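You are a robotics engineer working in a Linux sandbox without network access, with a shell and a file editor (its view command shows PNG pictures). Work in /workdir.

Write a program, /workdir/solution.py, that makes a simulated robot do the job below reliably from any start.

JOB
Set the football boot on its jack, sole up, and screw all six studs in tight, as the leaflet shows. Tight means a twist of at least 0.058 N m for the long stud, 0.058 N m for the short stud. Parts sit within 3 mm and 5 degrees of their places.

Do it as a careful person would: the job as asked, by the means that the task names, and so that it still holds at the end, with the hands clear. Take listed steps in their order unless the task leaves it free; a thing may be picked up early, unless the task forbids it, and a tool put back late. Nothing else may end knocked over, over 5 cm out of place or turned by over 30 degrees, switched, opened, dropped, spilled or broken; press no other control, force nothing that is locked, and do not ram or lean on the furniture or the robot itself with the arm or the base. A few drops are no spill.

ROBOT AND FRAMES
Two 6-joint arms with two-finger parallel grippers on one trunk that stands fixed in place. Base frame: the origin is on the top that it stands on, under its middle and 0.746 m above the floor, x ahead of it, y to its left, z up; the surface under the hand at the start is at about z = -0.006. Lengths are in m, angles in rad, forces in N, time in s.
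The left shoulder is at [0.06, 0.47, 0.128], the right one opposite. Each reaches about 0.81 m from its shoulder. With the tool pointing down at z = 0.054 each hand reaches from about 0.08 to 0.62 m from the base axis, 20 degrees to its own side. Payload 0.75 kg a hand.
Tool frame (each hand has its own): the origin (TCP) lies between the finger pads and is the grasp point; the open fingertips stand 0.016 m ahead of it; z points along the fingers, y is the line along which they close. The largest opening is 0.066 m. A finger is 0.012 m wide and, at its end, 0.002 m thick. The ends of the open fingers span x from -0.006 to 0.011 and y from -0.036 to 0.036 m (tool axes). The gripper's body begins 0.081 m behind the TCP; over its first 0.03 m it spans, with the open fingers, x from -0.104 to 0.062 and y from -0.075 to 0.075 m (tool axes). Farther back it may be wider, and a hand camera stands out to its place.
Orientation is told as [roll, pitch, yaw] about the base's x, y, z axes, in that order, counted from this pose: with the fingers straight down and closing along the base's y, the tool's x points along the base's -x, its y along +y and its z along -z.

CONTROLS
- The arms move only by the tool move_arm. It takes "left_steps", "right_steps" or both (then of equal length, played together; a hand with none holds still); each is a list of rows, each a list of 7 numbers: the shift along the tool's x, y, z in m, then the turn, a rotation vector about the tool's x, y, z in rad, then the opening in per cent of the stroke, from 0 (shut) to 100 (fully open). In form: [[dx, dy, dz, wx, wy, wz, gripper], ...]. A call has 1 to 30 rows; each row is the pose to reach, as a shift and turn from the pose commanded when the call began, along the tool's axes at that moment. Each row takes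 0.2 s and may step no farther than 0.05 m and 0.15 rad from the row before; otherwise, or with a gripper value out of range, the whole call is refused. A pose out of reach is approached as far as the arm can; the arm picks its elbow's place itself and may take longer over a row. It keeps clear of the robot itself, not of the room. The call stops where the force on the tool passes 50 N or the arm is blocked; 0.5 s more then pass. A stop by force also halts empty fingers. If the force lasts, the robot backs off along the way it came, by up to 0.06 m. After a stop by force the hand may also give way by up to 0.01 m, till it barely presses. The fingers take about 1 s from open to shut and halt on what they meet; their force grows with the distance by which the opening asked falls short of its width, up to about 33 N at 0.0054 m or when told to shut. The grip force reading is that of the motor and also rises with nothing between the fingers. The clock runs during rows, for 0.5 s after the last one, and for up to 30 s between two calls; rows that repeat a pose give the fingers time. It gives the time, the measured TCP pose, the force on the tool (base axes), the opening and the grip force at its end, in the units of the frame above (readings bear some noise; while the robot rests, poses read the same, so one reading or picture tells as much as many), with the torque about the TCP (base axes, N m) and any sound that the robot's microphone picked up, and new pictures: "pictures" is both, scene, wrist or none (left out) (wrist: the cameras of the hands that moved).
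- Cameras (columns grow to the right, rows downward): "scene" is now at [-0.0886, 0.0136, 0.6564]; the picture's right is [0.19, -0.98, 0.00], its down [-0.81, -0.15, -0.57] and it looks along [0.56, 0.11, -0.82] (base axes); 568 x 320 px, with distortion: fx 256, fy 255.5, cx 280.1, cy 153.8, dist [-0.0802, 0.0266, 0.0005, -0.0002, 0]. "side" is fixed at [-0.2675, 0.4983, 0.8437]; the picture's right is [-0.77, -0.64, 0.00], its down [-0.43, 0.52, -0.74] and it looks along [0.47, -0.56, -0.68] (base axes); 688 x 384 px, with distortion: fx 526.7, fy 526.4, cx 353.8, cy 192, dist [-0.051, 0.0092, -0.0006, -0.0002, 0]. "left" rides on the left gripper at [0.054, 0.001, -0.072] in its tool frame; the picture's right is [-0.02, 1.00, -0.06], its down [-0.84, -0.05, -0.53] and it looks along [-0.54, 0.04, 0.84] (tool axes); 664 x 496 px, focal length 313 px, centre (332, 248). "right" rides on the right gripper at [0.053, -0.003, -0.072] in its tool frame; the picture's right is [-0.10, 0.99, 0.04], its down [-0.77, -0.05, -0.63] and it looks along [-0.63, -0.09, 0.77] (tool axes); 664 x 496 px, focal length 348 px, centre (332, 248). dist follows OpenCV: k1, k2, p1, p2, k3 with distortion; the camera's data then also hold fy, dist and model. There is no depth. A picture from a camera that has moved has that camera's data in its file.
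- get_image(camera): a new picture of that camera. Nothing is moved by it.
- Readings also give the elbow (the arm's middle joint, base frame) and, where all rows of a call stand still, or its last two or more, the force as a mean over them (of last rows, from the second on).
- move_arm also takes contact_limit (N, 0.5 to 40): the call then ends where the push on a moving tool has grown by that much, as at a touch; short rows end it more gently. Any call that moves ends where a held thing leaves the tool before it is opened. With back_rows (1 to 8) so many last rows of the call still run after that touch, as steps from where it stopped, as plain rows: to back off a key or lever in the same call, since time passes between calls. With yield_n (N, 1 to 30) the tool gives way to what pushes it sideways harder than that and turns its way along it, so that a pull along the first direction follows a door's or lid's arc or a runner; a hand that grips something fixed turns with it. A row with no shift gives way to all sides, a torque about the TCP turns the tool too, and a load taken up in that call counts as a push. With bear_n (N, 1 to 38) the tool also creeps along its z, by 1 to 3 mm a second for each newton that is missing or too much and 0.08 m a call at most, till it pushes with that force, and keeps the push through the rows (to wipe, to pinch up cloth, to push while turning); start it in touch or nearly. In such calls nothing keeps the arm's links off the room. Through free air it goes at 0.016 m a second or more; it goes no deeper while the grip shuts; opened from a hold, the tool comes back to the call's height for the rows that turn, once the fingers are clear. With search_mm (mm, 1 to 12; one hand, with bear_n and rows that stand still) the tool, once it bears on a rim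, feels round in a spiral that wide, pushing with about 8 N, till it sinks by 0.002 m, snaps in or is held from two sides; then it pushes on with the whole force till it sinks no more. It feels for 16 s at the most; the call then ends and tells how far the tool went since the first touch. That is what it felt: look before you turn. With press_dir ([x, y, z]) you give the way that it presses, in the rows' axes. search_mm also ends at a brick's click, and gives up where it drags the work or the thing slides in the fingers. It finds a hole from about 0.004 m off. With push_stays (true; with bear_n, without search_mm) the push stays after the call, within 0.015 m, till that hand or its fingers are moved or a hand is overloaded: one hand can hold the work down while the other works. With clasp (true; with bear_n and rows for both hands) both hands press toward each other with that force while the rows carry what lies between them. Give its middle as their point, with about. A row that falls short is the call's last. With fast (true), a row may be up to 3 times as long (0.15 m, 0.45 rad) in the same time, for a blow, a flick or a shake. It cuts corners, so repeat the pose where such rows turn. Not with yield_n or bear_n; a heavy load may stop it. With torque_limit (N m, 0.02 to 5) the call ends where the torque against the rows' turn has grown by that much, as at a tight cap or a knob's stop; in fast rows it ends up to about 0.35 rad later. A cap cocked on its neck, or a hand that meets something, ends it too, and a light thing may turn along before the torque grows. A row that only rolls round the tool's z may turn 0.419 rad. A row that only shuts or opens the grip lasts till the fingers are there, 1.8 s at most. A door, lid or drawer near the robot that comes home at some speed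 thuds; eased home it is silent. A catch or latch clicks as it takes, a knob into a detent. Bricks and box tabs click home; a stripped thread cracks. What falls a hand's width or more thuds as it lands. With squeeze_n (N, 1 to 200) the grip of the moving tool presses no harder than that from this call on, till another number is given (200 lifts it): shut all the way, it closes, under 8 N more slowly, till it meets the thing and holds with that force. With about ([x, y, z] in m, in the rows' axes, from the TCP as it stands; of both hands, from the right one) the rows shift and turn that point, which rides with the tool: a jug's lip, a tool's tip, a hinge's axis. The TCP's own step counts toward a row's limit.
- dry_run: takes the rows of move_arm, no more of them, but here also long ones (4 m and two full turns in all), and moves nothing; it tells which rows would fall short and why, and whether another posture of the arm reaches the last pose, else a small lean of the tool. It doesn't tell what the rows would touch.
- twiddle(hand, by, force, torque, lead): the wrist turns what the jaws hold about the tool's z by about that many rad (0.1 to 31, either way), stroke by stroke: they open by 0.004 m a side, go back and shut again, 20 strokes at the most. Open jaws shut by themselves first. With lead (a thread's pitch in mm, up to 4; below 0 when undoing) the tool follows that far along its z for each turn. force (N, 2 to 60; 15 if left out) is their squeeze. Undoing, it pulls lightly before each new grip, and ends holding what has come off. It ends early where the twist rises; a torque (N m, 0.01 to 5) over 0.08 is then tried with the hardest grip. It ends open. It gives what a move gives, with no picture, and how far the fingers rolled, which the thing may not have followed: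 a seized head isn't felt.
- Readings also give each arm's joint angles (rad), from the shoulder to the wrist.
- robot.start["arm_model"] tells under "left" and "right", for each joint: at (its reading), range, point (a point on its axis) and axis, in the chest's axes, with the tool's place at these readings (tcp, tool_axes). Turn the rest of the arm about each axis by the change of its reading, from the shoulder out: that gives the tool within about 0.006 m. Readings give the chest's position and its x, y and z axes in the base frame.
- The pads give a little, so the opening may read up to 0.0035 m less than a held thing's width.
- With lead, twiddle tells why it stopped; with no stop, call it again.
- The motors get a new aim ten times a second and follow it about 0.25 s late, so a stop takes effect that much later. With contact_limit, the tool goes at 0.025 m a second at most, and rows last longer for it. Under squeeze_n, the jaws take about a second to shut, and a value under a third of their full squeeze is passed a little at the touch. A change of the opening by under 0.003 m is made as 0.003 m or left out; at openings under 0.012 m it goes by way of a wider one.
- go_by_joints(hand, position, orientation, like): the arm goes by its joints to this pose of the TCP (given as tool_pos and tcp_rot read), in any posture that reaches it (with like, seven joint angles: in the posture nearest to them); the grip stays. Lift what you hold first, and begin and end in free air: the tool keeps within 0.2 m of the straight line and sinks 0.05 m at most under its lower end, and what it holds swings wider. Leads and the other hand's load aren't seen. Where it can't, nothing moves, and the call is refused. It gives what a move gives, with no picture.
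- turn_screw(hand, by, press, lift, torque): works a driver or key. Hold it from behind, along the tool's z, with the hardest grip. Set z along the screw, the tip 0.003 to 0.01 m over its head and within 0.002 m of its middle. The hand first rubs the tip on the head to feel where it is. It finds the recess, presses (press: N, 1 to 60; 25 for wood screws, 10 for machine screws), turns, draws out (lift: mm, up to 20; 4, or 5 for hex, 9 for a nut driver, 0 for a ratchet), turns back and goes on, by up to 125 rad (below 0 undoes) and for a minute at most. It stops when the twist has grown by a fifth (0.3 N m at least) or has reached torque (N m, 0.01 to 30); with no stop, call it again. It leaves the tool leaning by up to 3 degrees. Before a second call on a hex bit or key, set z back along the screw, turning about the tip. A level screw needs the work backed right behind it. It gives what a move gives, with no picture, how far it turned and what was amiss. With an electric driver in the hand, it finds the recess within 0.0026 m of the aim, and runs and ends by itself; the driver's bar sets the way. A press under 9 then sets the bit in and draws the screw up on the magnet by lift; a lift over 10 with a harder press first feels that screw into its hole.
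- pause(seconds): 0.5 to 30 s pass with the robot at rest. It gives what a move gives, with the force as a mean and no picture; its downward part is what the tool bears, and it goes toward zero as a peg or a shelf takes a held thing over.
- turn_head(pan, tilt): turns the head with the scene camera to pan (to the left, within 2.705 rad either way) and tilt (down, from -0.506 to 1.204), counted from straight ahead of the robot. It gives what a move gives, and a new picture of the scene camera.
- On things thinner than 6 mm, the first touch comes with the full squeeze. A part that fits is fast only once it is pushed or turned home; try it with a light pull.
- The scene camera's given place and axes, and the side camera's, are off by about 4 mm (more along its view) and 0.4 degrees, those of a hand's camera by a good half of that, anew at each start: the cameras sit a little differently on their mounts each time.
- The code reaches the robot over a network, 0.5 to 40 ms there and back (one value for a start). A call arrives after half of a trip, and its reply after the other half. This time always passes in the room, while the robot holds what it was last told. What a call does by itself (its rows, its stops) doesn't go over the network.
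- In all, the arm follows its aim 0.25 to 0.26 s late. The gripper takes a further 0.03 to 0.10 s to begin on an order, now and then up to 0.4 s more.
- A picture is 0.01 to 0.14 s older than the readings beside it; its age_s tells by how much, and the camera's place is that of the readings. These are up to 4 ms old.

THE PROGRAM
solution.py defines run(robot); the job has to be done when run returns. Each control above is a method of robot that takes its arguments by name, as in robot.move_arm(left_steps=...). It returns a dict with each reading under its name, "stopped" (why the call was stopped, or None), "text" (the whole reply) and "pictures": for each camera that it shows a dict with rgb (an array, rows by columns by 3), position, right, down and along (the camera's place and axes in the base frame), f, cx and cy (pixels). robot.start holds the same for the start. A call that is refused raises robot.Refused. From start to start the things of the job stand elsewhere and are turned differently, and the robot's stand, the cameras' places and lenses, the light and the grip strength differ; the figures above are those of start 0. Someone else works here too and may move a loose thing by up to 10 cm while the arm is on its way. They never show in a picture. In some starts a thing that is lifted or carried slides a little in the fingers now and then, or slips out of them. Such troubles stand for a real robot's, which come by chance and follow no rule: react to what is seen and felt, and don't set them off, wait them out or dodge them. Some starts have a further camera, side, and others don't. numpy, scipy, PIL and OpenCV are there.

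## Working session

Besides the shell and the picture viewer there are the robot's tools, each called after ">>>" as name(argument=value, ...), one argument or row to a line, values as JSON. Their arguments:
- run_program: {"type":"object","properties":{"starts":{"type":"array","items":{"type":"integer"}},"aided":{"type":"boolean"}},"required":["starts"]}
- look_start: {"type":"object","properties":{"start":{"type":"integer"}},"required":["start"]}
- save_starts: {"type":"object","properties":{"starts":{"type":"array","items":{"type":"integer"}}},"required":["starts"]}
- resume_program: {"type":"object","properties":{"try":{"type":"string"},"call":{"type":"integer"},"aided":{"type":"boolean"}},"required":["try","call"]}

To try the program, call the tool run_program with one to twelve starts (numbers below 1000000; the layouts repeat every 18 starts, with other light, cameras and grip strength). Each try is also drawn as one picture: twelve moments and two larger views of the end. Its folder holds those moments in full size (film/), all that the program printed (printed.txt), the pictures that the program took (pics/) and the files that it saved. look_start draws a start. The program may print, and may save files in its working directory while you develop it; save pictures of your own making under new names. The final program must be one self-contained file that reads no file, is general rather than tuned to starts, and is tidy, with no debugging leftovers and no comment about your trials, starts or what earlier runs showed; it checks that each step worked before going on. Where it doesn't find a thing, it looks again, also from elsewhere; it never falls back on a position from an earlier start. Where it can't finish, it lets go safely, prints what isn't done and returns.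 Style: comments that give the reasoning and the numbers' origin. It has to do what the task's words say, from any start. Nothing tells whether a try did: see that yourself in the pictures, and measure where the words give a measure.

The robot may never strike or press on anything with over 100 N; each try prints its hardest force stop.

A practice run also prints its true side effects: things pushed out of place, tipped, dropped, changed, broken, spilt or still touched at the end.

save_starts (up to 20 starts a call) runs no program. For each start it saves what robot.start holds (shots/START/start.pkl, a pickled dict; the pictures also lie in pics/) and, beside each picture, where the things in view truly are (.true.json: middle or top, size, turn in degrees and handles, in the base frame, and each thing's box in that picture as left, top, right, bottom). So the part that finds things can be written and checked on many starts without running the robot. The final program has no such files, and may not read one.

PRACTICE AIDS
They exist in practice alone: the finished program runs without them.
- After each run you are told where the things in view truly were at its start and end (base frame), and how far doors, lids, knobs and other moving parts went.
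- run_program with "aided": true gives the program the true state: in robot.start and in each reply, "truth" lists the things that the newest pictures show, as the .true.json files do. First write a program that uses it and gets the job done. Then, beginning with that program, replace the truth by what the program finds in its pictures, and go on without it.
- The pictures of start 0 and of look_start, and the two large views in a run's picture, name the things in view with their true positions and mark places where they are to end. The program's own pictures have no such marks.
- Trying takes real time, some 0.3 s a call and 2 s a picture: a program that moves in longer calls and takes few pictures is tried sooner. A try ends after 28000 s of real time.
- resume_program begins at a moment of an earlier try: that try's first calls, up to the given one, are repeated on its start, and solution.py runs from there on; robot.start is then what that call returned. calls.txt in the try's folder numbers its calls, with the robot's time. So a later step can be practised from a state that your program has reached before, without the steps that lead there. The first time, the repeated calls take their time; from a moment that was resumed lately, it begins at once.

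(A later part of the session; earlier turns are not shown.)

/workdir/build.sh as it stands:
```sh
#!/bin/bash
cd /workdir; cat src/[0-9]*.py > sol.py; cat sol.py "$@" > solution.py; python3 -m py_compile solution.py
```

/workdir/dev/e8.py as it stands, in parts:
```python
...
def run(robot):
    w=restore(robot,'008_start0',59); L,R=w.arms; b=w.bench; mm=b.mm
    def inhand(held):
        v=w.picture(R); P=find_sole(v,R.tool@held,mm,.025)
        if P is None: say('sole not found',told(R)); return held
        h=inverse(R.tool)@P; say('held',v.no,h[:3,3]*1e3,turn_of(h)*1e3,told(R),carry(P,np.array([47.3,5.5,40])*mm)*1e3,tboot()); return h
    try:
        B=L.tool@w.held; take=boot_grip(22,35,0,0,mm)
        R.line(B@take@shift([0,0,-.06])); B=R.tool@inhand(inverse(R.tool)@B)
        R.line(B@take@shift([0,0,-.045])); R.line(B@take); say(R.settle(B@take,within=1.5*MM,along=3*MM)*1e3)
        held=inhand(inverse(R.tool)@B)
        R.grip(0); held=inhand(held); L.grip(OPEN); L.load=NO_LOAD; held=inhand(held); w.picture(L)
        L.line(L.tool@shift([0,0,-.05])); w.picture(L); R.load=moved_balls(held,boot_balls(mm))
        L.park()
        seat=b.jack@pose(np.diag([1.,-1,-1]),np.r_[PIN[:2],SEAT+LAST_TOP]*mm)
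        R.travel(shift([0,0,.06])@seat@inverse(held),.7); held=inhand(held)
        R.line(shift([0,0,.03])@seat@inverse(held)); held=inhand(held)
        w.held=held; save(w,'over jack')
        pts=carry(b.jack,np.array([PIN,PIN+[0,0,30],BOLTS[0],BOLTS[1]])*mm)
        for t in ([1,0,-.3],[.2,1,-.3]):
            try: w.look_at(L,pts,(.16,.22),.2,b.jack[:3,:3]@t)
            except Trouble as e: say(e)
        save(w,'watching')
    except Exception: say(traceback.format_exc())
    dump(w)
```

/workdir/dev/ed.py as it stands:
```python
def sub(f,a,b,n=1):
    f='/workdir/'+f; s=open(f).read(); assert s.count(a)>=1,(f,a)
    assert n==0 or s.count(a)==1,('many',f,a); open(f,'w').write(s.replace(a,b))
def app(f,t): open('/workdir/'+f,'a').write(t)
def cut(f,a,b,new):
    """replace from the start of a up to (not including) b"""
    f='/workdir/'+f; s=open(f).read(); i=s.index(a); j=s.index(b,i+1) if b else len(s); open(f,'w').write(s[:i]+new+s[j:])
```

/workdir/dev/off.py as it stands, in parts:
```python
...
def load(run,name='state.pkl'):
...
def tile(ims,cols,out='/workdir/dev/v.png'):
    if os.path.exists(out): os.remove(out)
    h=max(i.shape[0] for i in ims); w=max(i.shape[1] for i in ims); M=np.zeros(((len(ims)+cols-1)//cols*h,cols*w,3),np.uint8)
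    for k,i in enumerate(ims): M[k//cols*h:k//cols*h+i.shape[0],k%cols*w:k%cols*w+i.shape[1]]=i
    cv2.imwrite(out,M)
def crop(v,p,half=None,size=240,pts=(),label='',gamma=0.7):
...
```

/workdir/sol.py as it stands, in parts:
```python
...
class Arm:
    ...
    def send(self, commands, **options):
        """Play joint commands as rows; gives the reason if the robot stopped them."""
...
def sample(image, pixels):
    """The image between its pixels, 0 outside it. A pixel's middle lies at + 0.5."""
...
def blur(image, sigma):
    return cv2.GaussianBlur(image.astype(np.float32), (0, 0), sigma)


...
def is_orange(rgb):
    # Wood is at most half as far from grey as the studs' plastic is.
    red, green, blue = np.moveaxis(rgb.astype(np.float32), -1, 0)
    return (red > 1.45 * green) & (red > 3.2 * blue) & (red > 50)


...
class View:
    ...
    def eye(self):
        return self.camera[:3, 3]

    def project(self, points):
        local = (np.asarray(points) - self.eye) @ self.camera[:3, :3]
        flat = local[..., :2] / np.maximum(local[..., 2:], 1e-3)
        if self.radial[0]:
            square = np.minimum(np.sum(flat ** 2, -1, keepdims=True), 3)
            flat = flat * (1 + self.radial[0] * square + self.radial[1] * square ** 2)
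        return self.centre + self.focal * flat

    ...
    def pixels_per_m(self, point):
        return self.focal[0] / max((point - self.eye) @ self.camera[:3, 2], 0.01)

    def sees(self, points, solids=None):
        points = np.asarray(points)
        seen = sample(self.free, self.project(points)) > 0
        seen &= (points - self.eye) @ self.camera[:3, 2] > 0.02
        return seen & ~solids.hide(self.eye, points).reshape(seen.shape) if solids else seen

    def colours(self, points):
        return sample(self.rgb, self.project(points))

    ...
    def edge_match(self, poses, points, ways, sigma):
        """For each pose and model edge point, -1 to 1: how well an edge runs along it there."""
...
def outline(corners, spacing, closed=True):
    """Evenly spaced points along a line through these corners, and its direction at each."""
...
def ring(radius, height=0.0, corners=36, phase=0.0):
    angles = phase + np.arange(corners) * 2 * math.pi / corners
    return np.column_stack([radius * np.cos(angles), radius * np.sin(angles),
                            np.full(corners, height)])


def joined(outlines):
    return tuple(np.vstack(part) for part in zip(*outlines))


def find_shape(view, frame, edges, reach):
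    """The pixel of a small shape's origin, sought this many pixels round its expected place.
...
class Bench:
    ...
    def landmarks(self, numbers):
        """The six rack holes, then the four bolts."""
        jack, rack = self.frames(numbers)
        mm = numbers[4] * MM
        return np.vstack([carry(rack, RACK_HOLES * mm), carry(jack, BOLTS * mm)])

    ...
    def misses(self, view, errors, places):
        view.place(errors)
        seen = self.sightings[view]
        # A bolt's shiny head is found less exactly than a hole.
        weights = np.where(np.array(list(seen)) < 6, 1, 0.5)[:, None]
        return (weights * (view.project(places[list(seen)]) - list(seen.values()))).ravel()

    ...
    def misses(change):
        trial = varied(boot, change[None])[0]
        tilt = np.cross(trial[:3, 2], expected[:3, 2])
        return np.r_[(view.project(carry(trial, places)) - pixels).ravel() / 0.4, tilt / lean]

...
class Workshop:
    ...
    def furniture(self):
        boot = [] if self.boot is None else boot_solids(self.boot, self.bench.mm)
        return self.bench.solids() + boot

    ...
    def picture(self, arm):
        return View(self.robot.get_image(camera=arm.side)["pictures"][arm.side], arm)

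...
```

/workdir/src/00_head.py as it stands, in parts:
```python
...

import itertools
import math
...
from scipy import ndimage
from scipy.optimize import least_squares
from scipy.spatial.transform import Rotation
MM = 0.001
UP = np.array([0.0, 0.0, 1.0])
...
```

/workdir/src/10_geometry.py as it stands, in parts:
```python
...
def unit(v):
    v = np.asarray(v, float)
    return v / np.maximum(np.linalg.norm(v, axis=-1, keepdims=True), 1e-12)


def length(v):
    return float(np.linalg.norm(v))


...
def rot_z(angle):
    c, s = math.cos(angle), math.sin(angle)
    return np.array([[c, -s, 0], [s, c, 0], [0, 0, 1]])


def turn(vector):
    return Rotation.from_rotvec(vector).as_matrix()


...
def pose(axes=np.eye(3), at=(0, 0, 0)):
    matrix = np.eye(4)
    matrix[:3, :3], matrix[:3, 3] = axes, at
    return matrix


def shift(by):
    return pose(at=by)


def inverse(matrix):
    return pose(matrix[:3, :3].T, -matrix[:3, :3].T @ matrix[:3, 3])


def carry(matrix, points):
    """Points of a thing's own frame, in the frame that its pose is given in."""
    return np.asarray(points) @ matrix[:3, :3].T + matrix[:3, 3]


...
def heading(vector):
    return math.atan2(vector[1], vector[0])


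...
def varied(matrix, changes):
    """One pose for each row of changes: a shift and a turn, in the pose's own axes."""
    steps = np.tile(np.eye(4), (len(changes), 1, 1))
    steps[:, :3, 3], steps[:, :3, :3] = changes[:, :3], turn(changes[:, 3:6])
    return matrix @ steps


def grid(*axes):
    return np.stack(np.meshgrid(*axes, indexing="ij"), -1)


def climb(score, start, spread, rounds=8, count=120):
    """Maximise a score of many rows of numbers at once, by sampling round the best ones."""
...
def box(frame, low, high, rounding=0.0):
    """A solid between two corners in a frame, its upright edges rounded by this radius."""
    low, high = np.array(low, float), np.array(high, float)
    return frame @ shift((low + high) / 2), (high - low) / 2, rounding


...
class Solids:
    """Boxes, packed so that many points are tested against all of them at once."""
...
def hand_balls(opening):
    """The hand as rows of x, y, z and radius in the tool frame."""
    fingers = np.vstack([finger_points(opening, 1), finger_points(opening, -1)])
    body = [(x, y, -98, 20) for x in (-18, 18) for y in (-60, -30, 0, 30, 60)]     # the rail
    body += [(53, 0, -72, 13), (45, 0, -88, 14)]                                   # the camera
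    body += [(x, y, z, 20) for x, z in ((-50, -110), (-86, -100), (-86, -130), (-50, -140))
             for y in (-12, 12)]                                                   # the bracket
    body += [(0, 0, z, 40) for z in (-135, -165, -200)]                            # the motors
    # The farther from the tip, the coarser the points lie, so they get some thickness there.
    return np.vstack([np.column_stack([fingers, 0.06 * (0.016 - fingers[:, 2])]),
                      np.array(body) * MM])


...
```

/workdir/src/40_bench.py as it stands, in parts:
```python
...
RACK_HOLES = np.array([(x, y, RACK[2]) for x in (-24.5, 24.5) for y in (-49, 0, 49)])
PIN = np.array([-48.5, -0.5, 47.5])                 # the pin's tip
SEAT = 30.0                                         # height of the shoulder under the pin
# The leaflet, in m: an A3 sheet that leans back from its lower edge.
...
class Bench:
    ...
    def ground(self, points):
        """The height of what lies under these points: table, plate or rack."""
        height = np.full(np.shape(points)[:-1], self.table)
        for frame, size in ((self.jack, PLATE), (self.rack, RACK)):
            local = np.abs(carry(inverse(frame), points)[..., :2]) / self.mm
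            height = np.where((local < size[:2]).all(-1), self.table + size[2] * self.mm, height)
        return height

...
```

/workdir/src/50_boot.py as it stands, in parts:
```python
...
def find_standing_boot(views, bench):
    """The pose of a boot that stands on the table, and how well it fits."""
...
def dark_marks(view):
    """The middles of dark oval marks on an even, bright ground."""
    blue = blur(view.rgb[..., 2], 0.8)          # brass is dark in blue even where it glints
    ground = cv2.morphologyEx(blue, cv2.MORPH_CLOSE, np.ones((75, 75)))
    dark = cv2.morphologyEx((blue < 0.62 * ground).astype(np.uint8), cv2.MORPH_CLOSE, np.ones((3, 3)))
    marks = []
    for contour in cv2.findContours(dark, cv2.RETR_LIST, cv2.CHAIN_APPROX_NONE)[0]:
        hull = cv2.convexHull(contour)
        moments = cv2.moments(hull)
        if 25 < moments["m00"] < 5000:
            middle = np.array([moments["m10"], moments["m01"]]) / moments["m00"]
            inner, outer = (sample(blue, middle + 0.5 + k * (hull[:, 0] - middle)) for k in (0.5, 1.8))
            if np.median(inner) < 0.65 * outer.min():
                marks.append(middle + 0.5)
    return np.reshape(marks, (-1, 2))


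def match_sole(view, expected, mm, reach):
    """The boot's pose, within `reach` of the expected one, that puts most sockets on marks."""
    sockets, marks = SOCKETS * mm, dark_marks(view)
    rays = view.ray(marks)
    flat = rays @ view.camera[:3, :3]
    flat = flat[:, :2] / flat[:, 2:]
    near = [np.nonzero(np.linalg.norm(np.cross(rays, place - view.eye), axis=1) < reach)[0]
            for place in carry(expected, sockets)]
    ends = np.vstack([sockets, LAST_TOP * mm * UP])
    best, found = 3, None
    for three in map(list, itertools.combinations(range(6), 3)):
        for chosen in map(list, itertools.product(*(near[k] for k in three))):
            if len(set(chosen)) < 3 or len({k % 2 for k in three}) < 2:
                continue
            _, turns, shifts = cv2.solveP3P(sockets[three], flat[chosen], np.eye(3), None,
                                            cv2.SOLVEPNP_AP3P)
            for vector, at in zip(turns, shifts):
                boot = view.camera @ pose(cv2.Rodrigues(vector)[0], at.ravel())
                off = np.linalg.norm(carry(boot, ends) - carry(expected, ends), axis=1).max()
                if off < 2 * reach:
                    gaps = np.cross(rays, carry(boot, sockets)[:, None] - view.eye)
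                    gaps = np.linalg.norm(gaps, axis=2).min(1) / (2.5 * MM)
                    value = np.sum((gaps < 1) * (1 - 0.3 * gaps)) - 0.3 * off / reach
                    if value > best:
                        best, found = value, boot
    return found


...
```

```bash
cd /workdir && cat runs/011_start0/log.txt
```

```text
  84   42 restored left [ 0.1  -0.73  2.29  1.72 -1.65 -1.92]
  84   42 restored right [-0.5   0.63 -1.05  0.84  0.98 -0.53]
  86   44 ('above', (0, 0)) [0.1  0.42 4.63] [ 2.74  2.29 -0.9 ] w51.9 g32 F[ 6.  13.1 -3.5] T[ 0.1   0.13 -0.07] 
  87   45 -1 [-0.16  0.76  3.04] [ 1.28 -4.68 -1.72] w51.9 g32 F[3.1 9.8 2.7] T[-0.06  0.01 -0.11] 
  88   47 -5 [-0.19  0.75  2.99] [ 5.74 -9.37 -1.38] w51.9 g33 F[4.8 7.4 7.2] T[-0.08  0.11  0.17] 
  89   49 -9 [-0.5   0.87  3.03] [  9.24 -14.19   0.08] w51.9 g32 F[1.8 1.5 9.7] T[-0.14  0.16  0.21] 
  90   49 held 0 [-23.54  -1.06 -20.75] [4.96 6.73 3.25] ([0.262, -0.011, 0.082], -77.0, 1)
  92   51 up [ 0.67  0.94 12.1 ] [ 3.15 -1.51  0.14] w51.9 g33 F[ -5.8 -14.   -5.7] T[ 0.11 -0.03  0.12] 
  95   53 ('above', (2, 0)) [ 2.01 -0.5   3.1 ] [-0.31  2.    0.51] w51.9 g33 F[ 1.7  1.7 -2.3] T[ 0.04  0.16 -0.09] 
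  96   55 -1 [ 1.6  -0.23  2.77] [ 0.89 -0.75 -1.78] w51.9 g32 F[ 3.4 10.7  6.5] T[-0.04  0.15 -0.1 ] 
  97   56 -5 [ 1.46 -0.21  2.76] [ 5.55 -7.46 -0.62] w51.9 g33 F[3.8 8.4 7.8] T[-0.08  0.17 -0.06] 
  98   58 -9 [0.98 0.17 2.8 ] [  7.01 -14.01  -5.16] w51.9 g32 F[ 2.3  5.8 10.5] T[-0.18  0.14 -0.03] 
  99   58 held 2 [-23.29  -1.03 -21.06] [4.03 6.47 3.22] ([0.262, -0.013, 0.082], -76.0, 1)
 101   60 up [ 2.76  0.18 11.21] [ 5.41 -5.23 -0.94] w51.9 g32 F[ -5.6 -11.7  -5.2] T[0.19 0.07 0.1 ] 
 107   65 ('above', (0, -2)) [-0.03 -1.84  4.35] [-1.01 -1.01 -3.32] w51.9 g32 F[-0.5 -0.4 -3.2] T[ 0.1  -0.06 -0.15] 
 108   66 -1 [ 0.83 -2.33  2.98] [ 1.08 -1.18  1.08] w51.9 g32 F[ 0.6 -0.9  6.3] T[0.3  0.04 0.09] 
 109   68 -5 [ 0.71 -2.31  2.91] [ 3.06 -1.    0.01] w51.9 g32 F[ 1.1 -0.3  7.8] T[-0.08  0.2   0.14] 
 110   70 -9 [ 0.67 -2.25  2.95] [ 5.6  -6.79  0.36] w51.9 g32 F[ 0.2 -0.6 12.6] T[-0.1   0.06 -0.05] 
 111   70 held 4 [-23.42  -0.88 -20.9 ] [3.93 4.14 2.68] ([0.26, -0.013, 0.083], -77.0, 1)
 113   72 up [ 2.   -5.04  4.81] [-6.84  8.28 -2.73] w51.9 g33 F[ -5.9 -11.7  -5.6] T[ 0.15 -0.04 -0.04] 
 116   75 ('above', (-3, 3)) [-2.95  3.19  2.8 ] [ 4.44  4.8  -6.24] w51.9 g33 F[ -6.  -14.1  -4.9] T[ 0.12 -0.06  0.05] 
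 117   76 -1 [-4.17  4.03  2.81] [-0.55 -4.96  2.38] w51.9 g32 F[3.7 7.3 6.6] T[-0.14  0.11  0.05] 
 118   77 -5 [-4.32  4.1   2.88] [ 5.97 -9.56  3.65] w51.9 g33 F[ 2.5  5.6 10.7] T[-0.19  0.33  0.24] 
 119   79 -9 [-4.66  4.27  2.91] [  9.24 -13.96  -1.83] w51.9 g32 F[-0.9 -2.3 11.5] T[-0.2   0.24  0.04] 
 120   79 held 6 [-23.35  -0.79 -21.04] [4.32 1.94 0.43] ([0.265, -0.006, 0.082], -76.0, 2)
 122   81 up [-2.24  3.77  6.2 ] [0.89 2.02 5.29] w51.9 g33 F[ -6.  -14.9  -6.2] T[0.23 0.1  0.11] 
 128   87 ('above', (2.5, -2)) [ 3.33 -0.81  2.33] [-16.66 -15.64  11.12] w51.9 g33 F[ 6.9  9.5 -1.6] T[-0.14 -0.17 -0.15] 
 129   95    ! move_arm ['the right tool went since the first touch: [0.0007, -0.0004, -0.015]', 'stopped in row 5 (right hand): it sank and bears again, or is held from two sides; the commanded pose is now the measured one']
 129   95 search [  3.15   0.34 -12.67] [  0.96 -28.69  -0.47] w51.7 g33 F[1.2 2.3 1. ] T[-0.38 -0.02  0.07] stopped in row 5 (right hand): it sank and bears again, or is held from two sides; the commanded pose is now the measured one
 129   95 259.1
 130   96 held 8 [-23.52  -0.95 -20.62] [11.13 17.89  5.97] ([0.263, -0.016, 0.066], -77.0, 1)
 132   99 bear [  1.98   0.64 -13.94] [  3.39 -33.51  -1.03] w51.7 g32 F[1.1 4.2 4.2] T[-0.2   0.03  0.03] 
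 133   99 held 10 [-24.34  -0.75 -20.34] [17.85 32.45  7.53] ([0.263, -0.015, 0.065], -77.0, 1)
 134  100 checkpoint 134 seated?
```

```bash
cd /workdir/dev && python3 - <<'EOF'
from ed import *
cut('src/50_boot.py','    dark = cv2.morphologyEx((blue','def match_sole','''    marks = []
    for share in (0.65, 0.52, 0.4, 0.3):
        dark = (blue < share * ground).astype(np.uint8)
        for contour in cv2.findContours(dark, cv2.RETR_LIST, cv2.CHAIN_APPROX_NONE)[0]:
            hull = cv2.convexHull(contour)[:, 0]
            moments = cv2.moments(hull)
            if not 20 < moments["m00"] < 6000:
                continue
            middle = np.array([moments["m10"], moments["m01"]]) / moments["m00"]
            inner, outer = (sample(blue, np.clip(middle + k * (hull - middle) + 0.5, 1, corner))
                            for k in (0.5, 1.7))
            if np.median(inner) < 0.65 * np.percentile(outer, 10) and all(
                    length(middle - mark) > 2 + 0.5 * moments["m00"] ** 0.5 for mark in marks):
                marks.append(middle + 0.5)
    return np.reshape(marks, (-1, 2))


''')
sub('src/50_boot.py','''    marks = []
    for share''','''    marks, corner = [], np.array(blue.shape[::-1]) - 1
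    for share''')
sub('src/40_bench.py','-0.5, 47.5])','-0.5, 48.3])')
sub('src/40_bench.py','SEAT = 30.0 ','SEAT = 31.0 ')
cut('src/10_geometry.py','    body += [(53, 0, -72, 13)','    body += [(0, 0, z, 40)','''    body += [(52, 0, -76, 11), (45, 0, -92, 13)]                                   # the camera
    body += [(x, y, z, 20) for x, z in ((-50, -112), (-70, -100), (-86, -104), (-86, -130), (-50, -140))
             for y in (-7, 7)]                                                     # the bracket
''')
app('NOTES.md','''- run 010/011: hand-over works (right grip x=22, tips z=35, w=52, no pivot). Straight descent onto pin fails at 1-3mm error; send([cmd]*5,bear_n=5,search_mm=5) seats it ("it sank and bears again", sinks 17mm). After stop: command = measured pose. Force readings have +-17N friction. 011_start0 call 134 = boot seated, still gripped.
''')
EOF
cat > ../src/60_studs.py <<'EOF'
# ---------------------------------------------------------------- the studs
# A stud's frame: in the middle of its body, z toward the dome, x through two of its corners.

STEM, FLANGE, FLAT, CORNER = 2.1, 8.65, 7.35, 8.49      # radii
TIP, FOOT, WAIST, BROW = -11.3, -5.5, -3.5, 5.5         # ends of stem, flange and hexagon
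DOME = {"short": (3.55, 8.5), "long": (3.9, 12.1)}      # radius and height of its top
DOME_BASE = 6.4
# How a loose stud can rest, by the tilt of its axis: on a flat, on stem and flange,
# on the top of its dome, on the side of its dome.
RESTS = {"short": np.radians([90, 48, 180, 142]), "long": np.radians([90, 48, 180, 118])}


def inside_stud(kind, points):
    x, y, z = np.moveaxis(points, -1, 0)
    top_radius, top = DOME[kind]
    radius = np.select([z < TIP, z < FOOT, z < WAIST, z < top],
                       [-1, STEM, FLANGE, np.interp(z, [BROW, top], [DOME_BASE, top_radius])], -1)
    hexagon = np.maximum(np.abs(y), 0.866 * np.abs(x) + 0.5 * np.abs(y)) < FLAT - 0.1
    return (np.hypot(x, y) < radius - 0.1) | (hexagon & (z > FOOT) & (z < BROW))


@functools.cache
def stud_creases(kind):
    top_radius, top = DOME[kind]
    corners = ring(CORNER, corners=6)
    lines = [outline([corner + WAIST * UP, corner + BROW * UP], 1, False) for corner in corners]
    return joined(lines + [outline(corners + BROW * UP, 1.2), outline(ring(top_radius, top), 1),
                           outline(ring(FLANGE, FOOT), 1), outline(ring(STEM, TIP), 0.7)])


def stud_edges(kind, eye):
    """The edges of a stud that show from this eye, all in its own frame and in mm."""
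    top_radius, top = DOME[kind]
    lines = [stud_creases(kind)]
    for (low, z_low), (high, z_high), spacing in (((STEM, TIP), (STEM, FOOT), 0.6),
                                                  ((FLANGE, FOOT), (FLANGE, WAIST), 1),
                                                  ((DOME_BASE, BROW), (top_radius, top), 0.8)):
        # A cone's outline lies where the line of sight just grazes it.
        cosine = (low + (high - low) * (eye[2] - z_low) / (z_high - z_low)) / (length(eye[:2]) + MM)
        for side in (1, -1) if abs(cosine) < 1 else ():
            out = rot_z(heading(eye) + side * math.acos(cosine))[:, 0]
            lines.append(outline([low * out + z_low * UP, high * out + z_high * UP], spacing, False))
    points, ways = joined(lines)
    steps = np.array([0.5, 1, 2, 3, 4.5, 6, 8, 10, 13])[:, None, None]
    shows = ~inside_stud(kind, points + steps * unit(eye - points)).any(0)
    return points[shows], ways[shows]


def rest_height(kind, tilt):
    profile = np.array([(STEM, TIP), (FLAT, FOOT), (FLAT, BROW), DOME[kind]])
    return float(np.max(profile @ [math.sin(tilt), -math.cos(tilt)]))


class Stud:
    def __init__(self, kind, frame, mm):
        self.kind, self.frame, self.mm = kind, frame, mm

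    @property
    def place(self):
        return self.frame[:3, 3]

    def solid(self):
        return box(shift(self.place), [-0.011, -0.011, -0.008], [0.011, 0.011, 0.011], 0.011)

    def balls(self):
        return np.array([(0, 0, TIP + STEM, STEM), (0, 0, 0, FLAT),
                         (0, 0, DOME[self.kind][1] - 4, 4)]) * self.mm

    def scorer(self, views, frame, sharpness):
        """A function that tells how well the stud's edges fit at poses near this one.

        `sharpness` is the miss, in m, that an edge should still answer to.
        """
        parts = []
        for view in views:
            points, ways = stud_edges(self.kind, carry(inverse(frame), view.eye) / self.mm)
            seen = view.sees(carry(frame, points * self.mm))
            sigma = 2 ** (round(2 * math.log2(sharpness * view.pixels_per_m(frame[:3, 3]))) / 2)
            parts.append((view, points[seen] * self.mm, ways[seen], max(sigma, 0.7)))
        # Dividing by less than the count favours the pose that explains more of the picture.
        weight = math.sqrt(150 * len(views) * (1 + sum(len(part[1]) for part in parts)))
        return lambda poses: sum(view.edge_match(poses, *rest).sum(1) for view, *rest in parts) / weight

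    def refine(self, views, shifts, turns, frame=None, stages=(0.8 * MM, 0.3 * MM)):
        """The best pose and its fit, sought along these shifts and turns (base axes)."""
        frame = self.frame if frame is None else frame
        ways = block_diag(shifts @ frame[:3, :3], turns @ frame[:3, :3])
        for stage, sharpness in enumerate(stages):
            score = self.scorer(views, frame, sharpness)
            best, fit = climb(lambda rows: score(varied(frame, rows @ ways)), np.zeros(len(ways)),
                              np.full(len(ways), 0.35 ** stage), 6, 20 * len(ways))
            frame = varied(frame, best[None] @ ways)[0]
        return frame, fit

    def fit_resting(self, views, ground, reach=4 * MM, tilts=None):
        """Try every way of resting near its place, keep the best and give its fit."""
        steps = np.arange(-reach, 1.01 * reach, 2 * MM)
        offsets = grid(steps, steps, [0]).reshape(-1, 3)
        trials = []
        for tilt in RESTS[self.kind] if tilts is None else tilts:
            at = [*self.place[:2], ground + rest_height(self.kind, tilt) * self.mm]
            for way in np.radians(np.arange(0, 60 if abs(math.sin(tilt)) < 0.1 else 360, 20)):
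                frame = pose(rot_z(way) @ turn([tilt, 0, 0]), at)
                poses = np.tile(frame, (len(offsets), 1, 1))
                poses[:, :3, 3] += offsets
                fits = self.scorer(views, frame, 1.1 * MM)(poses)
                trials.append((fits.max(), poses[fits.argmax()]))
        trials.sort(key=lambda trial: -trial[0])
        self.frame, fit = max((self.refine(views, np.diag([1.2, 1.2, 0.5]) * MM, 0.15 * UP[None], frame)
                               for _, frame in trials[:5]), key=lambda result: result[1])
        return fit


def colour_kind(views, place):
    """Short studs are orange, long ones bare metal."""
    shares = [is_orange(view.colours(place + ring(4 * MM, 0, 12) @ view.camera[:3, :3].T)).mean()
              for view in views]
    return "short" if np.median(shares) > 0.45 else "long"


def knobbliness(view, radius):
    """Large where a picture has edges in all directions within this many pixels."""
    smooth = blur(16 * np.sqrt(view.rgb.astype(np.float32)), max(0.6, radius / 7))
    dx, dy = (cv2.Scharr(smooth, -1, *way) / 32 for way in ((1, 0), (0, 1)))
    xx, yy, xy = (blur(product.sum(2), 0.7 * radius) for product in (dx * dx, dy * dy, dx * dy))
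    return radius * np.sqrt(np.maximum((xx + yy) / 2 - np.hypot((xx - yy) / 2, xy), 0))


EOF
sed -i 's/^import itertools/import functools\nimport itertools/; s/^from scipy.optimize/from scipy.linalg import block_diag\nfrom scipy.optimize/' ../src/00_head.py; cd ..; ./build.sh
cat > /tmp/a.py <<'EOF'
import sys,json,time; sys.path.insert(0,'/workdir/dev')
from off import *
ims=[]
for r in ('007_start0','007_start3','007_start5','008_start3'):
    w,V,S=load(r); b=w.bench; w.boot=find_standing_boot(V[2:3],b)[0]; so=Solids(w.furniture())
    T={tuple(t['centre']):t for v in V for t in v.truth if 'stud' in t['name']}
    P=grid(np.arange(0.02,.58,.003),np.arange(-.45,.3,.003),[0.])[:,:,0]; P[...,2]=b.ground(P)+.008
    t0=time.time(); K=[]
    for v in V[2:15]:
        seen=v.sees(P.reshape(-1,3),so).reshape(P.shape[:2]); px=v.project(P); rad=.008*v.focal[0]/np.maximum((P-v.eye)@v.camera[:3,2],.01)
        lev=np.clip(np.round(np.log2(rad)*1.5),2,7); k=np.full(P.shape[:2],np.nan)
        for l in np.unique(lev[seen]): m=seen&(lev==l); k[m]=sample(knobbliness(v,2**(l/1.5)),px[m])
        K.append(k)
    K=np.array(K); n=(~np.isnan(K)).sum(0); M=np.exp(np.nansum(np.log(K+3),0)/np.maximum(n,1)); print(time.time()-t0)
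    im=np.dstack([n*12,np.clip(M*3,0,255),np.clip(M*3,0,255)]).astype(np.uint8); im=cv2.resize(im,None,fx=3,fy=3)
    for c,t in T.items(): 
        i,j=(c[0]-.02)/.003,(c[1]+.45)/.003; cv2.circle(im,(int(j*3),int(i*3)),16,(0,0,255) if 'short' in t['name'] else (0,255,0)); print(t['name'],M[int(i)-2:int(i)+4,int(j)-2:int(j)+4].max().round(),end='; ')
    ims.append(im)
tile(ims,2)
EOF
python3 /tmp/a.py
```

```text
1.3536286354064941
long stud 101.0; long stud 97.0; short stud 97.0; short stud 103.0; short stud 89.0; short stud 87.0; 1.446894884109497
long stud 67.0; long stud 90.0; short stud 67.0; short stud 64.0; short stud 68.0; short stud 72.0; 1.2989253997802734
long stud 81.0; long stud 78.0; short stud 84.0; short stud 81.0; short stud 83.0; short stud 90.0; 1.2446820735931396
long stud 58.0; long stud 92.0; short stud 68.0; short stud 64.0; short stud 69.0; short stud 73.0; 
```

View /workdir/dev/v.png

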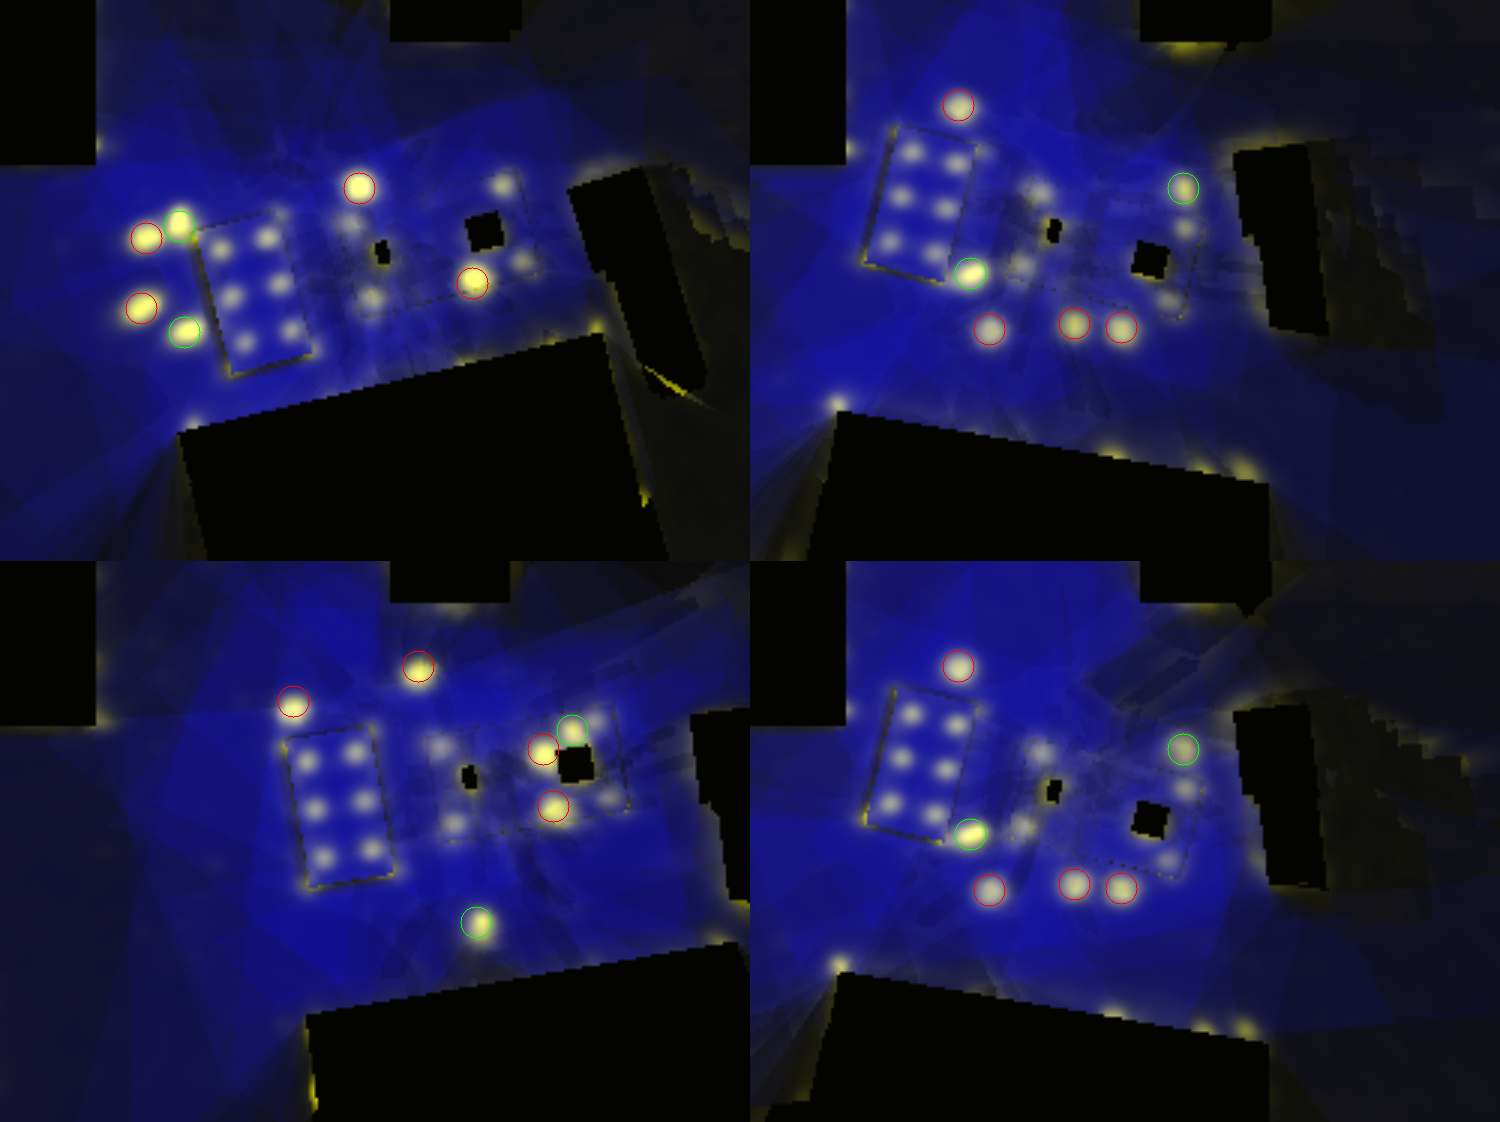

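```bash
cd /workdir/dev && python3 - <<'EOF'
from ed import *
app('src/60_studs.py','''def likely_places(views, bench, solids):
    """Places that look knobbly in all views that show them, the likeliest first."""
    places = grid(np.arange(0, 0.62, 0.003), np.arange(-0.5, 0.4, 0.003), [0.0])[:, :, 0]
    places[..., 2] = bench.ground(places) + 8 * MM
    total, count = np.zeros((2, *places.shape[:2]))
    for view in views:
        seen, pixels = view.sees(places, solids), view.project(places)
        radius = 8 * MM * view.focal[0] / np.maximum((places - view.eye) @ view.camera[:3, 2], 0.01)
        levels = np.clip(np.round(1.5 * np.log2(radius)), 2, 7)
        for level in np.unique(levels[seen]):
            part = seen & (levels == level)
            total[part] += np.log(3 + sample(knobbliness(view, 2 ** (level / 1.5)), pixels[part]))
        count += seen
    # Studs reach 55 to 100, bare table about 6; a place seen only once is given less credit.
    strength = np.exp((total + 0.2 * math.log(6)) / (count + 0.2))
    peaks = (strength == ndimage.maximum_filter(strength, 7)) & (strength > 25)
    places = places[peaks][np.argsort(-strength[peaks])]
    marks = bench.landmarks(bench.numbers)
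    return [place for place in places if np.linalg.norm((marks - place)[:, :2], axis=1).min() > 7 * MM]


def best_views(views, place, solids, count=4):
    """The hand cameras' nearest pictures that show all round this place."""
    showing = [view for view in views
               if view.arm and view.sees(place + ring(7 * MM, 4 * MM, 8), solids).mean() > 0.8]
    return sorted(showing, key=lambda view: -view.pixels_per_m(place))[:count]


''')
EOF
cd ..; ./build.sh
cat > /tmp/a.py <<'EOF'
import sys,json,time; sys.path.insert(0,'/workdir/dev')
from off import *
ims=[]
for r in ('007_start0','007_start3','007_start5'):
    w,V,S=load(r); b=w.bench; w.boot=find_standing_boot(V[2:3],b)[0]; so=Solids(w.furniture())
    T=list({tuple(t['centre']):t for v in V for t in v.truth if 'stud' in t['name']}.values())
    t0=time.time(); C=likely_places(V[2:15],b,so); print(r,len(C),time.time()-t0)
    for p in C[:11]:
        vs=best_views(V[3:15],p,so)
        if not vs: continue
        t0=time.time(); s=Stud(colour_kind(vs,p),shift(p),b.mm); f=s.fit_resting(vs,float(b.ground(p))); t=min(T,key=lambda t:length(t['centre']-p)); z=s.frame[:3,2]
        ok=length(t['centre']-p)<.015
        print(' ',s.kind,len(vs),'%.2f %.1fs'%(f,time.time()-t0),round(np.degrees(math.acos(z[2]))),*((t['name'],(s.place-t['centre'])*1e3,round((np.degrees(heading(z))-t['yaw']+180)%360-180),t['tilt']) if ok else [p]))
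        if ok: ims+=[crop(v,s.place,None,200,[carry(s.frame,stud_edges(s.kind,carry(inverse(s.frame),v.eye)/s.mm)[0]*s.mm)]) for v in vs[:2]]
tile(ims,8)
EOF
python3 /tmp/a.py
```

```text
007_start0 24 1.484379768371582
  short 4 0.42 0.6s 90 short stud [-3.1  -0.46  0.94] 0 90
  long 4 0.29 0.6s 90 long stud [-1.68  0.01 -0.51] 1 90
  long 4 0.22 0.5s 90 long stud [-1.53  0.57 -0.48] -2 90
  short 4 0.44 0.5s 90 short stud [-6.82  1.85 -0.52] 0 90
  short 4 0.41 0.4s 90 short stud [-2.39 -1.23 -0.33] 1 90
  short 4 0.36 0.4s 90 short stud [-2.55 -0.32 -0.56] -1 90
007_start3 26 1.517169713973999
  long 4 0.21 0.7s 90 long stud [ 1.53 -1.58 -0.91] 1 90
  long 4 0.43 0.6s 90 short stud [ 0.55  0.18 -0.22] 0 90
  long 4 0.25 0.7s 90 long stud [ 0.61 -0.83 -1.43] 2 90
  short 4 0.40 0.5s 90 short stud [ 1.05 -1.45  0.58] -1 90
  short 4 0.44 0.5s 90 short stud [ 0.43 -1.46  0.07] -2 90
  long 4 0.16 0.6s 90 [ 0.43 -0.36  0.  ]
  short 4 0.36 0.5s 90 short stud [-0.75 -1.12 -0.24] -3 90
007_start5 22 1.5423870086669922
  short 4 0.39 0.7s 90 short stud [ 5.93 -0.2  -0.66] 0 90
  short 4 0.38 0.6s 90 short stud [ 5.96 -0.08 -1.41] 2 90
  short 4 0.38 0.5s 90 short stud [ 8.01 -1.93 -0.69] 0 90
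  long 4 0.19 0.6s 48 long stud [1.3  0.02 1.53] 48 90
  short 4 0.34 0.5s 90 short stud [ 2.65  1.86 -0.79] 0 90
  long 4 0.29 0.5s 90 long stud [4.2  0.08 0.14] -6 90
```

View /workdir/dev/v.png

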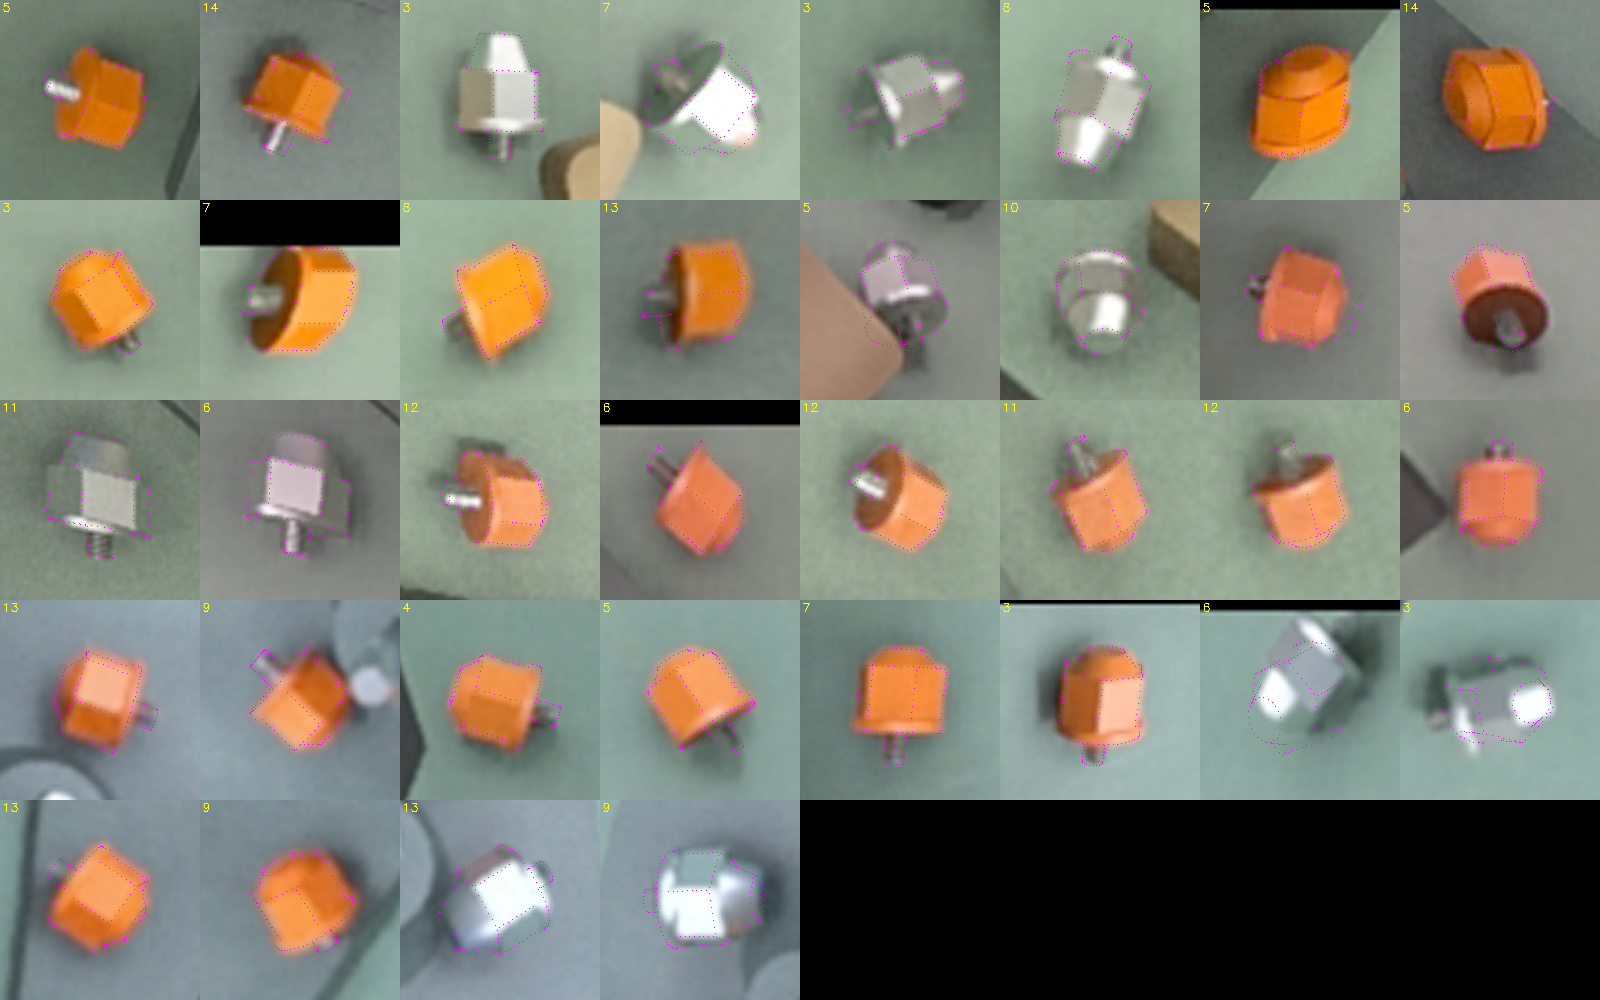

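```bash
cd /workdir && cat > /tmp/a.py <<'EOF'
import sys,json,time; sys.path.insert(0,'/workdir/dev')
from off import *
for r in ('007_start0','008_start0','007_start3','008_start3','007_start5'):
    w,V,S=load(r); b=w.bench; w.boot=find_standing_boot(V[2:3],b)[0]; so=Solids(w.furniture()); V=[v for v in b.sightings]
    T=list({tuple(t['centre']):t for v in V for t in v.truth if 'stud' in t['name']}.values()); obs=[]; P=[]
    for i,t in enumerate(T):
        kind=t['name'].split()[0]; F=pose(rot_z(np.radians(t['yaw']+90))@turn([math.pi/2,0,0]),t['centre'])@shift([0,0,.0014 if kind=='short' else -.0004]); P.append(F[:3,3])
        for v in best_views(V,F[:3,3],so,20):
            p,ws=stud_edges(kind,carry(inverse(F),v.eye)/b.mm); px,f=find_shape(v,F,(p*b.mm,ws),.011*v.pixels_per_m(F[:3,3]))
            if f>.27: obs.append((v,i,px))
    P=np.array(P); x0=np.r_[w.left.errors,w.right.errors,b.numbers,P.ravel()]
    sp=np.r_[np.tile(b.ARM_SPREAD,2),b.SPREAD]; prior=np.r_[np.zeros(28),b.guess]
    for k,a in enumerate(w.arms): prior[14*k+8:14*k+11]=np.median(b.camera_offsets[a],0)
    mix=np.eye(36)
    for k in (0,14): mix[k+8:k+11,k+11:k+14]=np.cross(np.eye(3),[-0.05,0,0.085]).T
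    def res(x,ws,eye,foc):
        s=sp.copy(); s[8:11]=s[22:25]=eye
        R=[mix@(x[:36]-prior)/s,x[-2:]/foc]; pl=b.landmarks(x[28:36])
        for v in V:
            k=w.arms.index(v.arm); v.focal=v.f0*(1+x[-2+k]); R.append(b.misses(v,x[14*k:14*k+14],pl)/.3)
        R+=[ws*(v.project(x[36+3*i:39+3*i])-px)/.3 for v,i,px in obs]; return np.concatenate(R)
    for v in V: v.f0=v.focal.copy()
    for ws,eye,foc in ((.01,.00025,1e-5),(.7,.00025,1e-5),(.7,.003,1e-5),(.7,.00025,.02)):
        o=least_squares(res,np.r_[x0,0,0],args=(ws,eye,foc),loss='soft_l1',f_scale=2,x_scale=.01,max_nfev=12); x=o.x; C=np.sqrt(np.diag(np.linalg.inv(o.jac.T@o.jac)))
        print(r,ws,eye,foc,'stud px %.2f'%np.sqrt(np.mean((o.fun[-2*len(obs):]*.3/ws)**2)),'cost %.0f/%d'%(2*o.cost,len(o.fun)),'abs',(x[36:-2].reshape(-1,3)-P).mean(0)*1e3,'sig xyz',C[28:31]*1e3,'table %.1f scale %.3f'%(x[30]*1e3,x[32]),'eye',(x-prior[0])[8:11]*1e3,x[22:25]*1e3,'f',x[-2:]*1e3)
EOF
python3 /tmp/a.py
```

```text
007_start0 0.01 0.00025 1e-05 stud px 0.51 cost 150/294 abs [  7797.12   7416.75 -17475.13] sig xyz [0.74 0.37 0.6 ] table -5.5 scale 0.997 eye [ 0.72  1.38 -2.59] [-0.25  0.76 -1.47] f [0. 0.]
007_start0 0.7 0.00025 1e-05 stud px 0.38 cost 220/294 abs [-3.97 -0.22  1.06] sig xyz [0.64 0.33 0.45] table -6.7 scale 0.997 eye [ 1.62  1.62 -2.27] [-0.18  0.5  -1.52] f [0. 0.]
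007_start0 0.7 0.003 1e-05 stud px 0.34 cost 171/294 abs [-1.75  1.95 -4.01] sig xyz [0.73 0.46 0.48] table -7.2 scale 0.994 eye [ 1.52  2.02 -0.47] [ 0.43 -0.12 -0.25] f [0. 0.]
007_start0 0.7 0.00025 0.02 stud px 0.35 cost 212/294 abs [-1.85  1.61 -3.46] sig xyz [0.66 0.38 0.48] table -7.0 scale 0.995 eye [ 1.58  1.61 -2.37] [-0.32  0.47 -1.73] f [4.33 4.09]
008_start0 0.01 0.00025 1e-05 stud px 0.36 cost 198/326 abs [ -81.42   66.65 -149.12] sig xyz [0.81 0.35 0.51] table -7.9 scale 1.003 eye [-0.21  1.13 -3.22] [-0.65  0.56 -1.97] f [ 0. -0.]
008_start0 0.7 0.00025 1e-05 stud px 0.34 cost 252/326 abs [-0.68  0.42 -2.21] sig xyz [0.43 0.31 0.36] table -8.3 scale 1.003 eye [ 0.28  1.35 -3.15] [-0.62  0.44 -1.96] f [ 0. -0.]
008_start0 0.7 0.003 1e-05 stud px 0.32 cost 232/326 abs [-0.67  0.39 -2.31] sig xyz [0.73 0.62 0.4 ] table -8.4 scale 1.006 eye [ 1.29  2.22 -4.59] [-0.81  0.09 -3.32] f [0. 0.]
008_start0 0.7 0.00025 0.02 stud px 0.34 cost 251/326 abs [-0.69  0.28 -2.17] sig xyz [0.68 0.4  0.33] table -8.2 scale 1.003 eye [ 0.25  1.36 -3.2 ] [-0.58  0.46 -1.88] f [ 0.93 -0.7 ]
007_start3 0.01 0.00025 1e-05 stud px 0.38 cost 85/292 abs [3.61 9.84 9.91] sig xyz [0.8  0.33 0.42] table -3.6 scale 0.958 eye [0.4  0.7  0.98] [ 1.02  0.47 -2.76] f [0. 0.]
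007_start3 0.7 0.00025 1e-05 stud px 0.28 cost 125/292 abs [ 0.97 -1.02 -0.41] sig xyz [0.64 0.31 0.33] table -3.4 scale 0.958 eye [ 0.38 -0.14  0.93] [ 0.79  0.44 -2.75] f [-0.  0.]
007_start3 0.7 0.003 1e-05 stud px 0.24 cost 87/292 abs [-0.42 -6.57 -6.03] sig xyz [0.65 0.46 0.39] table -3.6 scale 0.954 eye [ 1.38 -0.79  1.86] [ 0.06 -0.01 -1.11] f [ 0. -0.]
007_start3 0.7 0.00025 0.02 stud px 0.27 cost 124/292 abs [1.11 0.13 0.3 ] sig xyz [0.41 0.42 0.37] table -3.6 scale 0.957 eye [ 0.43 -0.12  0.99] [ 0.72  0.39 -2.85] f [0.1  2.19]
008_start3 0.01 0.00025 1e-05 stud px 0.23 cost 68/336 abs [ 0.12 -0.58  0.22] sig xyz [0.77 0.36 0.41] table -2.9 scale 0.957 eye [-0.13  0.65  0.98] [ 0.91  0.31 -3.06] f [-0.  0.]
008_start3 0.7 0.00025 1e-05 stud px 0.19 cost 89/336 abs [ 0.2  -0.51  0.15] sig xyz [0.65 0.34 0.34] table -3.0 scale 0.957 eye [0.07 0.27 0.98] [ 0.88  0.32 -3.08] f [-0.  0.]
008_start3 0.7 0.003 1e-05 stud px 0.17 cost 61/336 abs [ 0.4  -0.49  0.02] sig xyz [0.66 0.51 0.36] table -3.2 scale 0.957 eye [ 1.35 -0.81  1.  ] [ 0.54  0.2  -2.69] f [-0.  0.]
008_start3 0.7 0.00025 0.02 stud px 0.19 cost 88/336 abs [ 0.04 -0.22  0.02] sig xyz [0.68 0.5  0.36] table -3.1 scale 0.957 eye [0.15 0.26 1.1 ] [ 0.85  0.31 -3.17] f [-1.3   1.14]/tmp/a.py:24: RuntimeWarning: invalid value encountered in sqrt
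  o=least_squares(res,np.r_[x0,0,0],args=(ws,eye,foc),loss='soft_l1',f_scale=2,x_scale=.01,max_nfev=12); x=o.x; C=np.sqrt(np.diag(np.linalg.inv(o.jac.T@o.jac)))
Traceback (most recent call last):
  File "/tmp/a.py", line 24, in <module>
    o=least_squares(res,np.r_[x0,0,0],args=(ws,eye,foc),loss='soft_l1',f_scale=2,x_scale=.01,max_nfev=12); x=o.x; C=np.sqrt(np.diag(np.linalg.inv(o.jac.T@o.jac)))
                                                                                                                                    ~~~~~~~~~~~~~^^^^^^^^^^^^^^^
numpy.linalg.LinAlgError: Singular matrix
```

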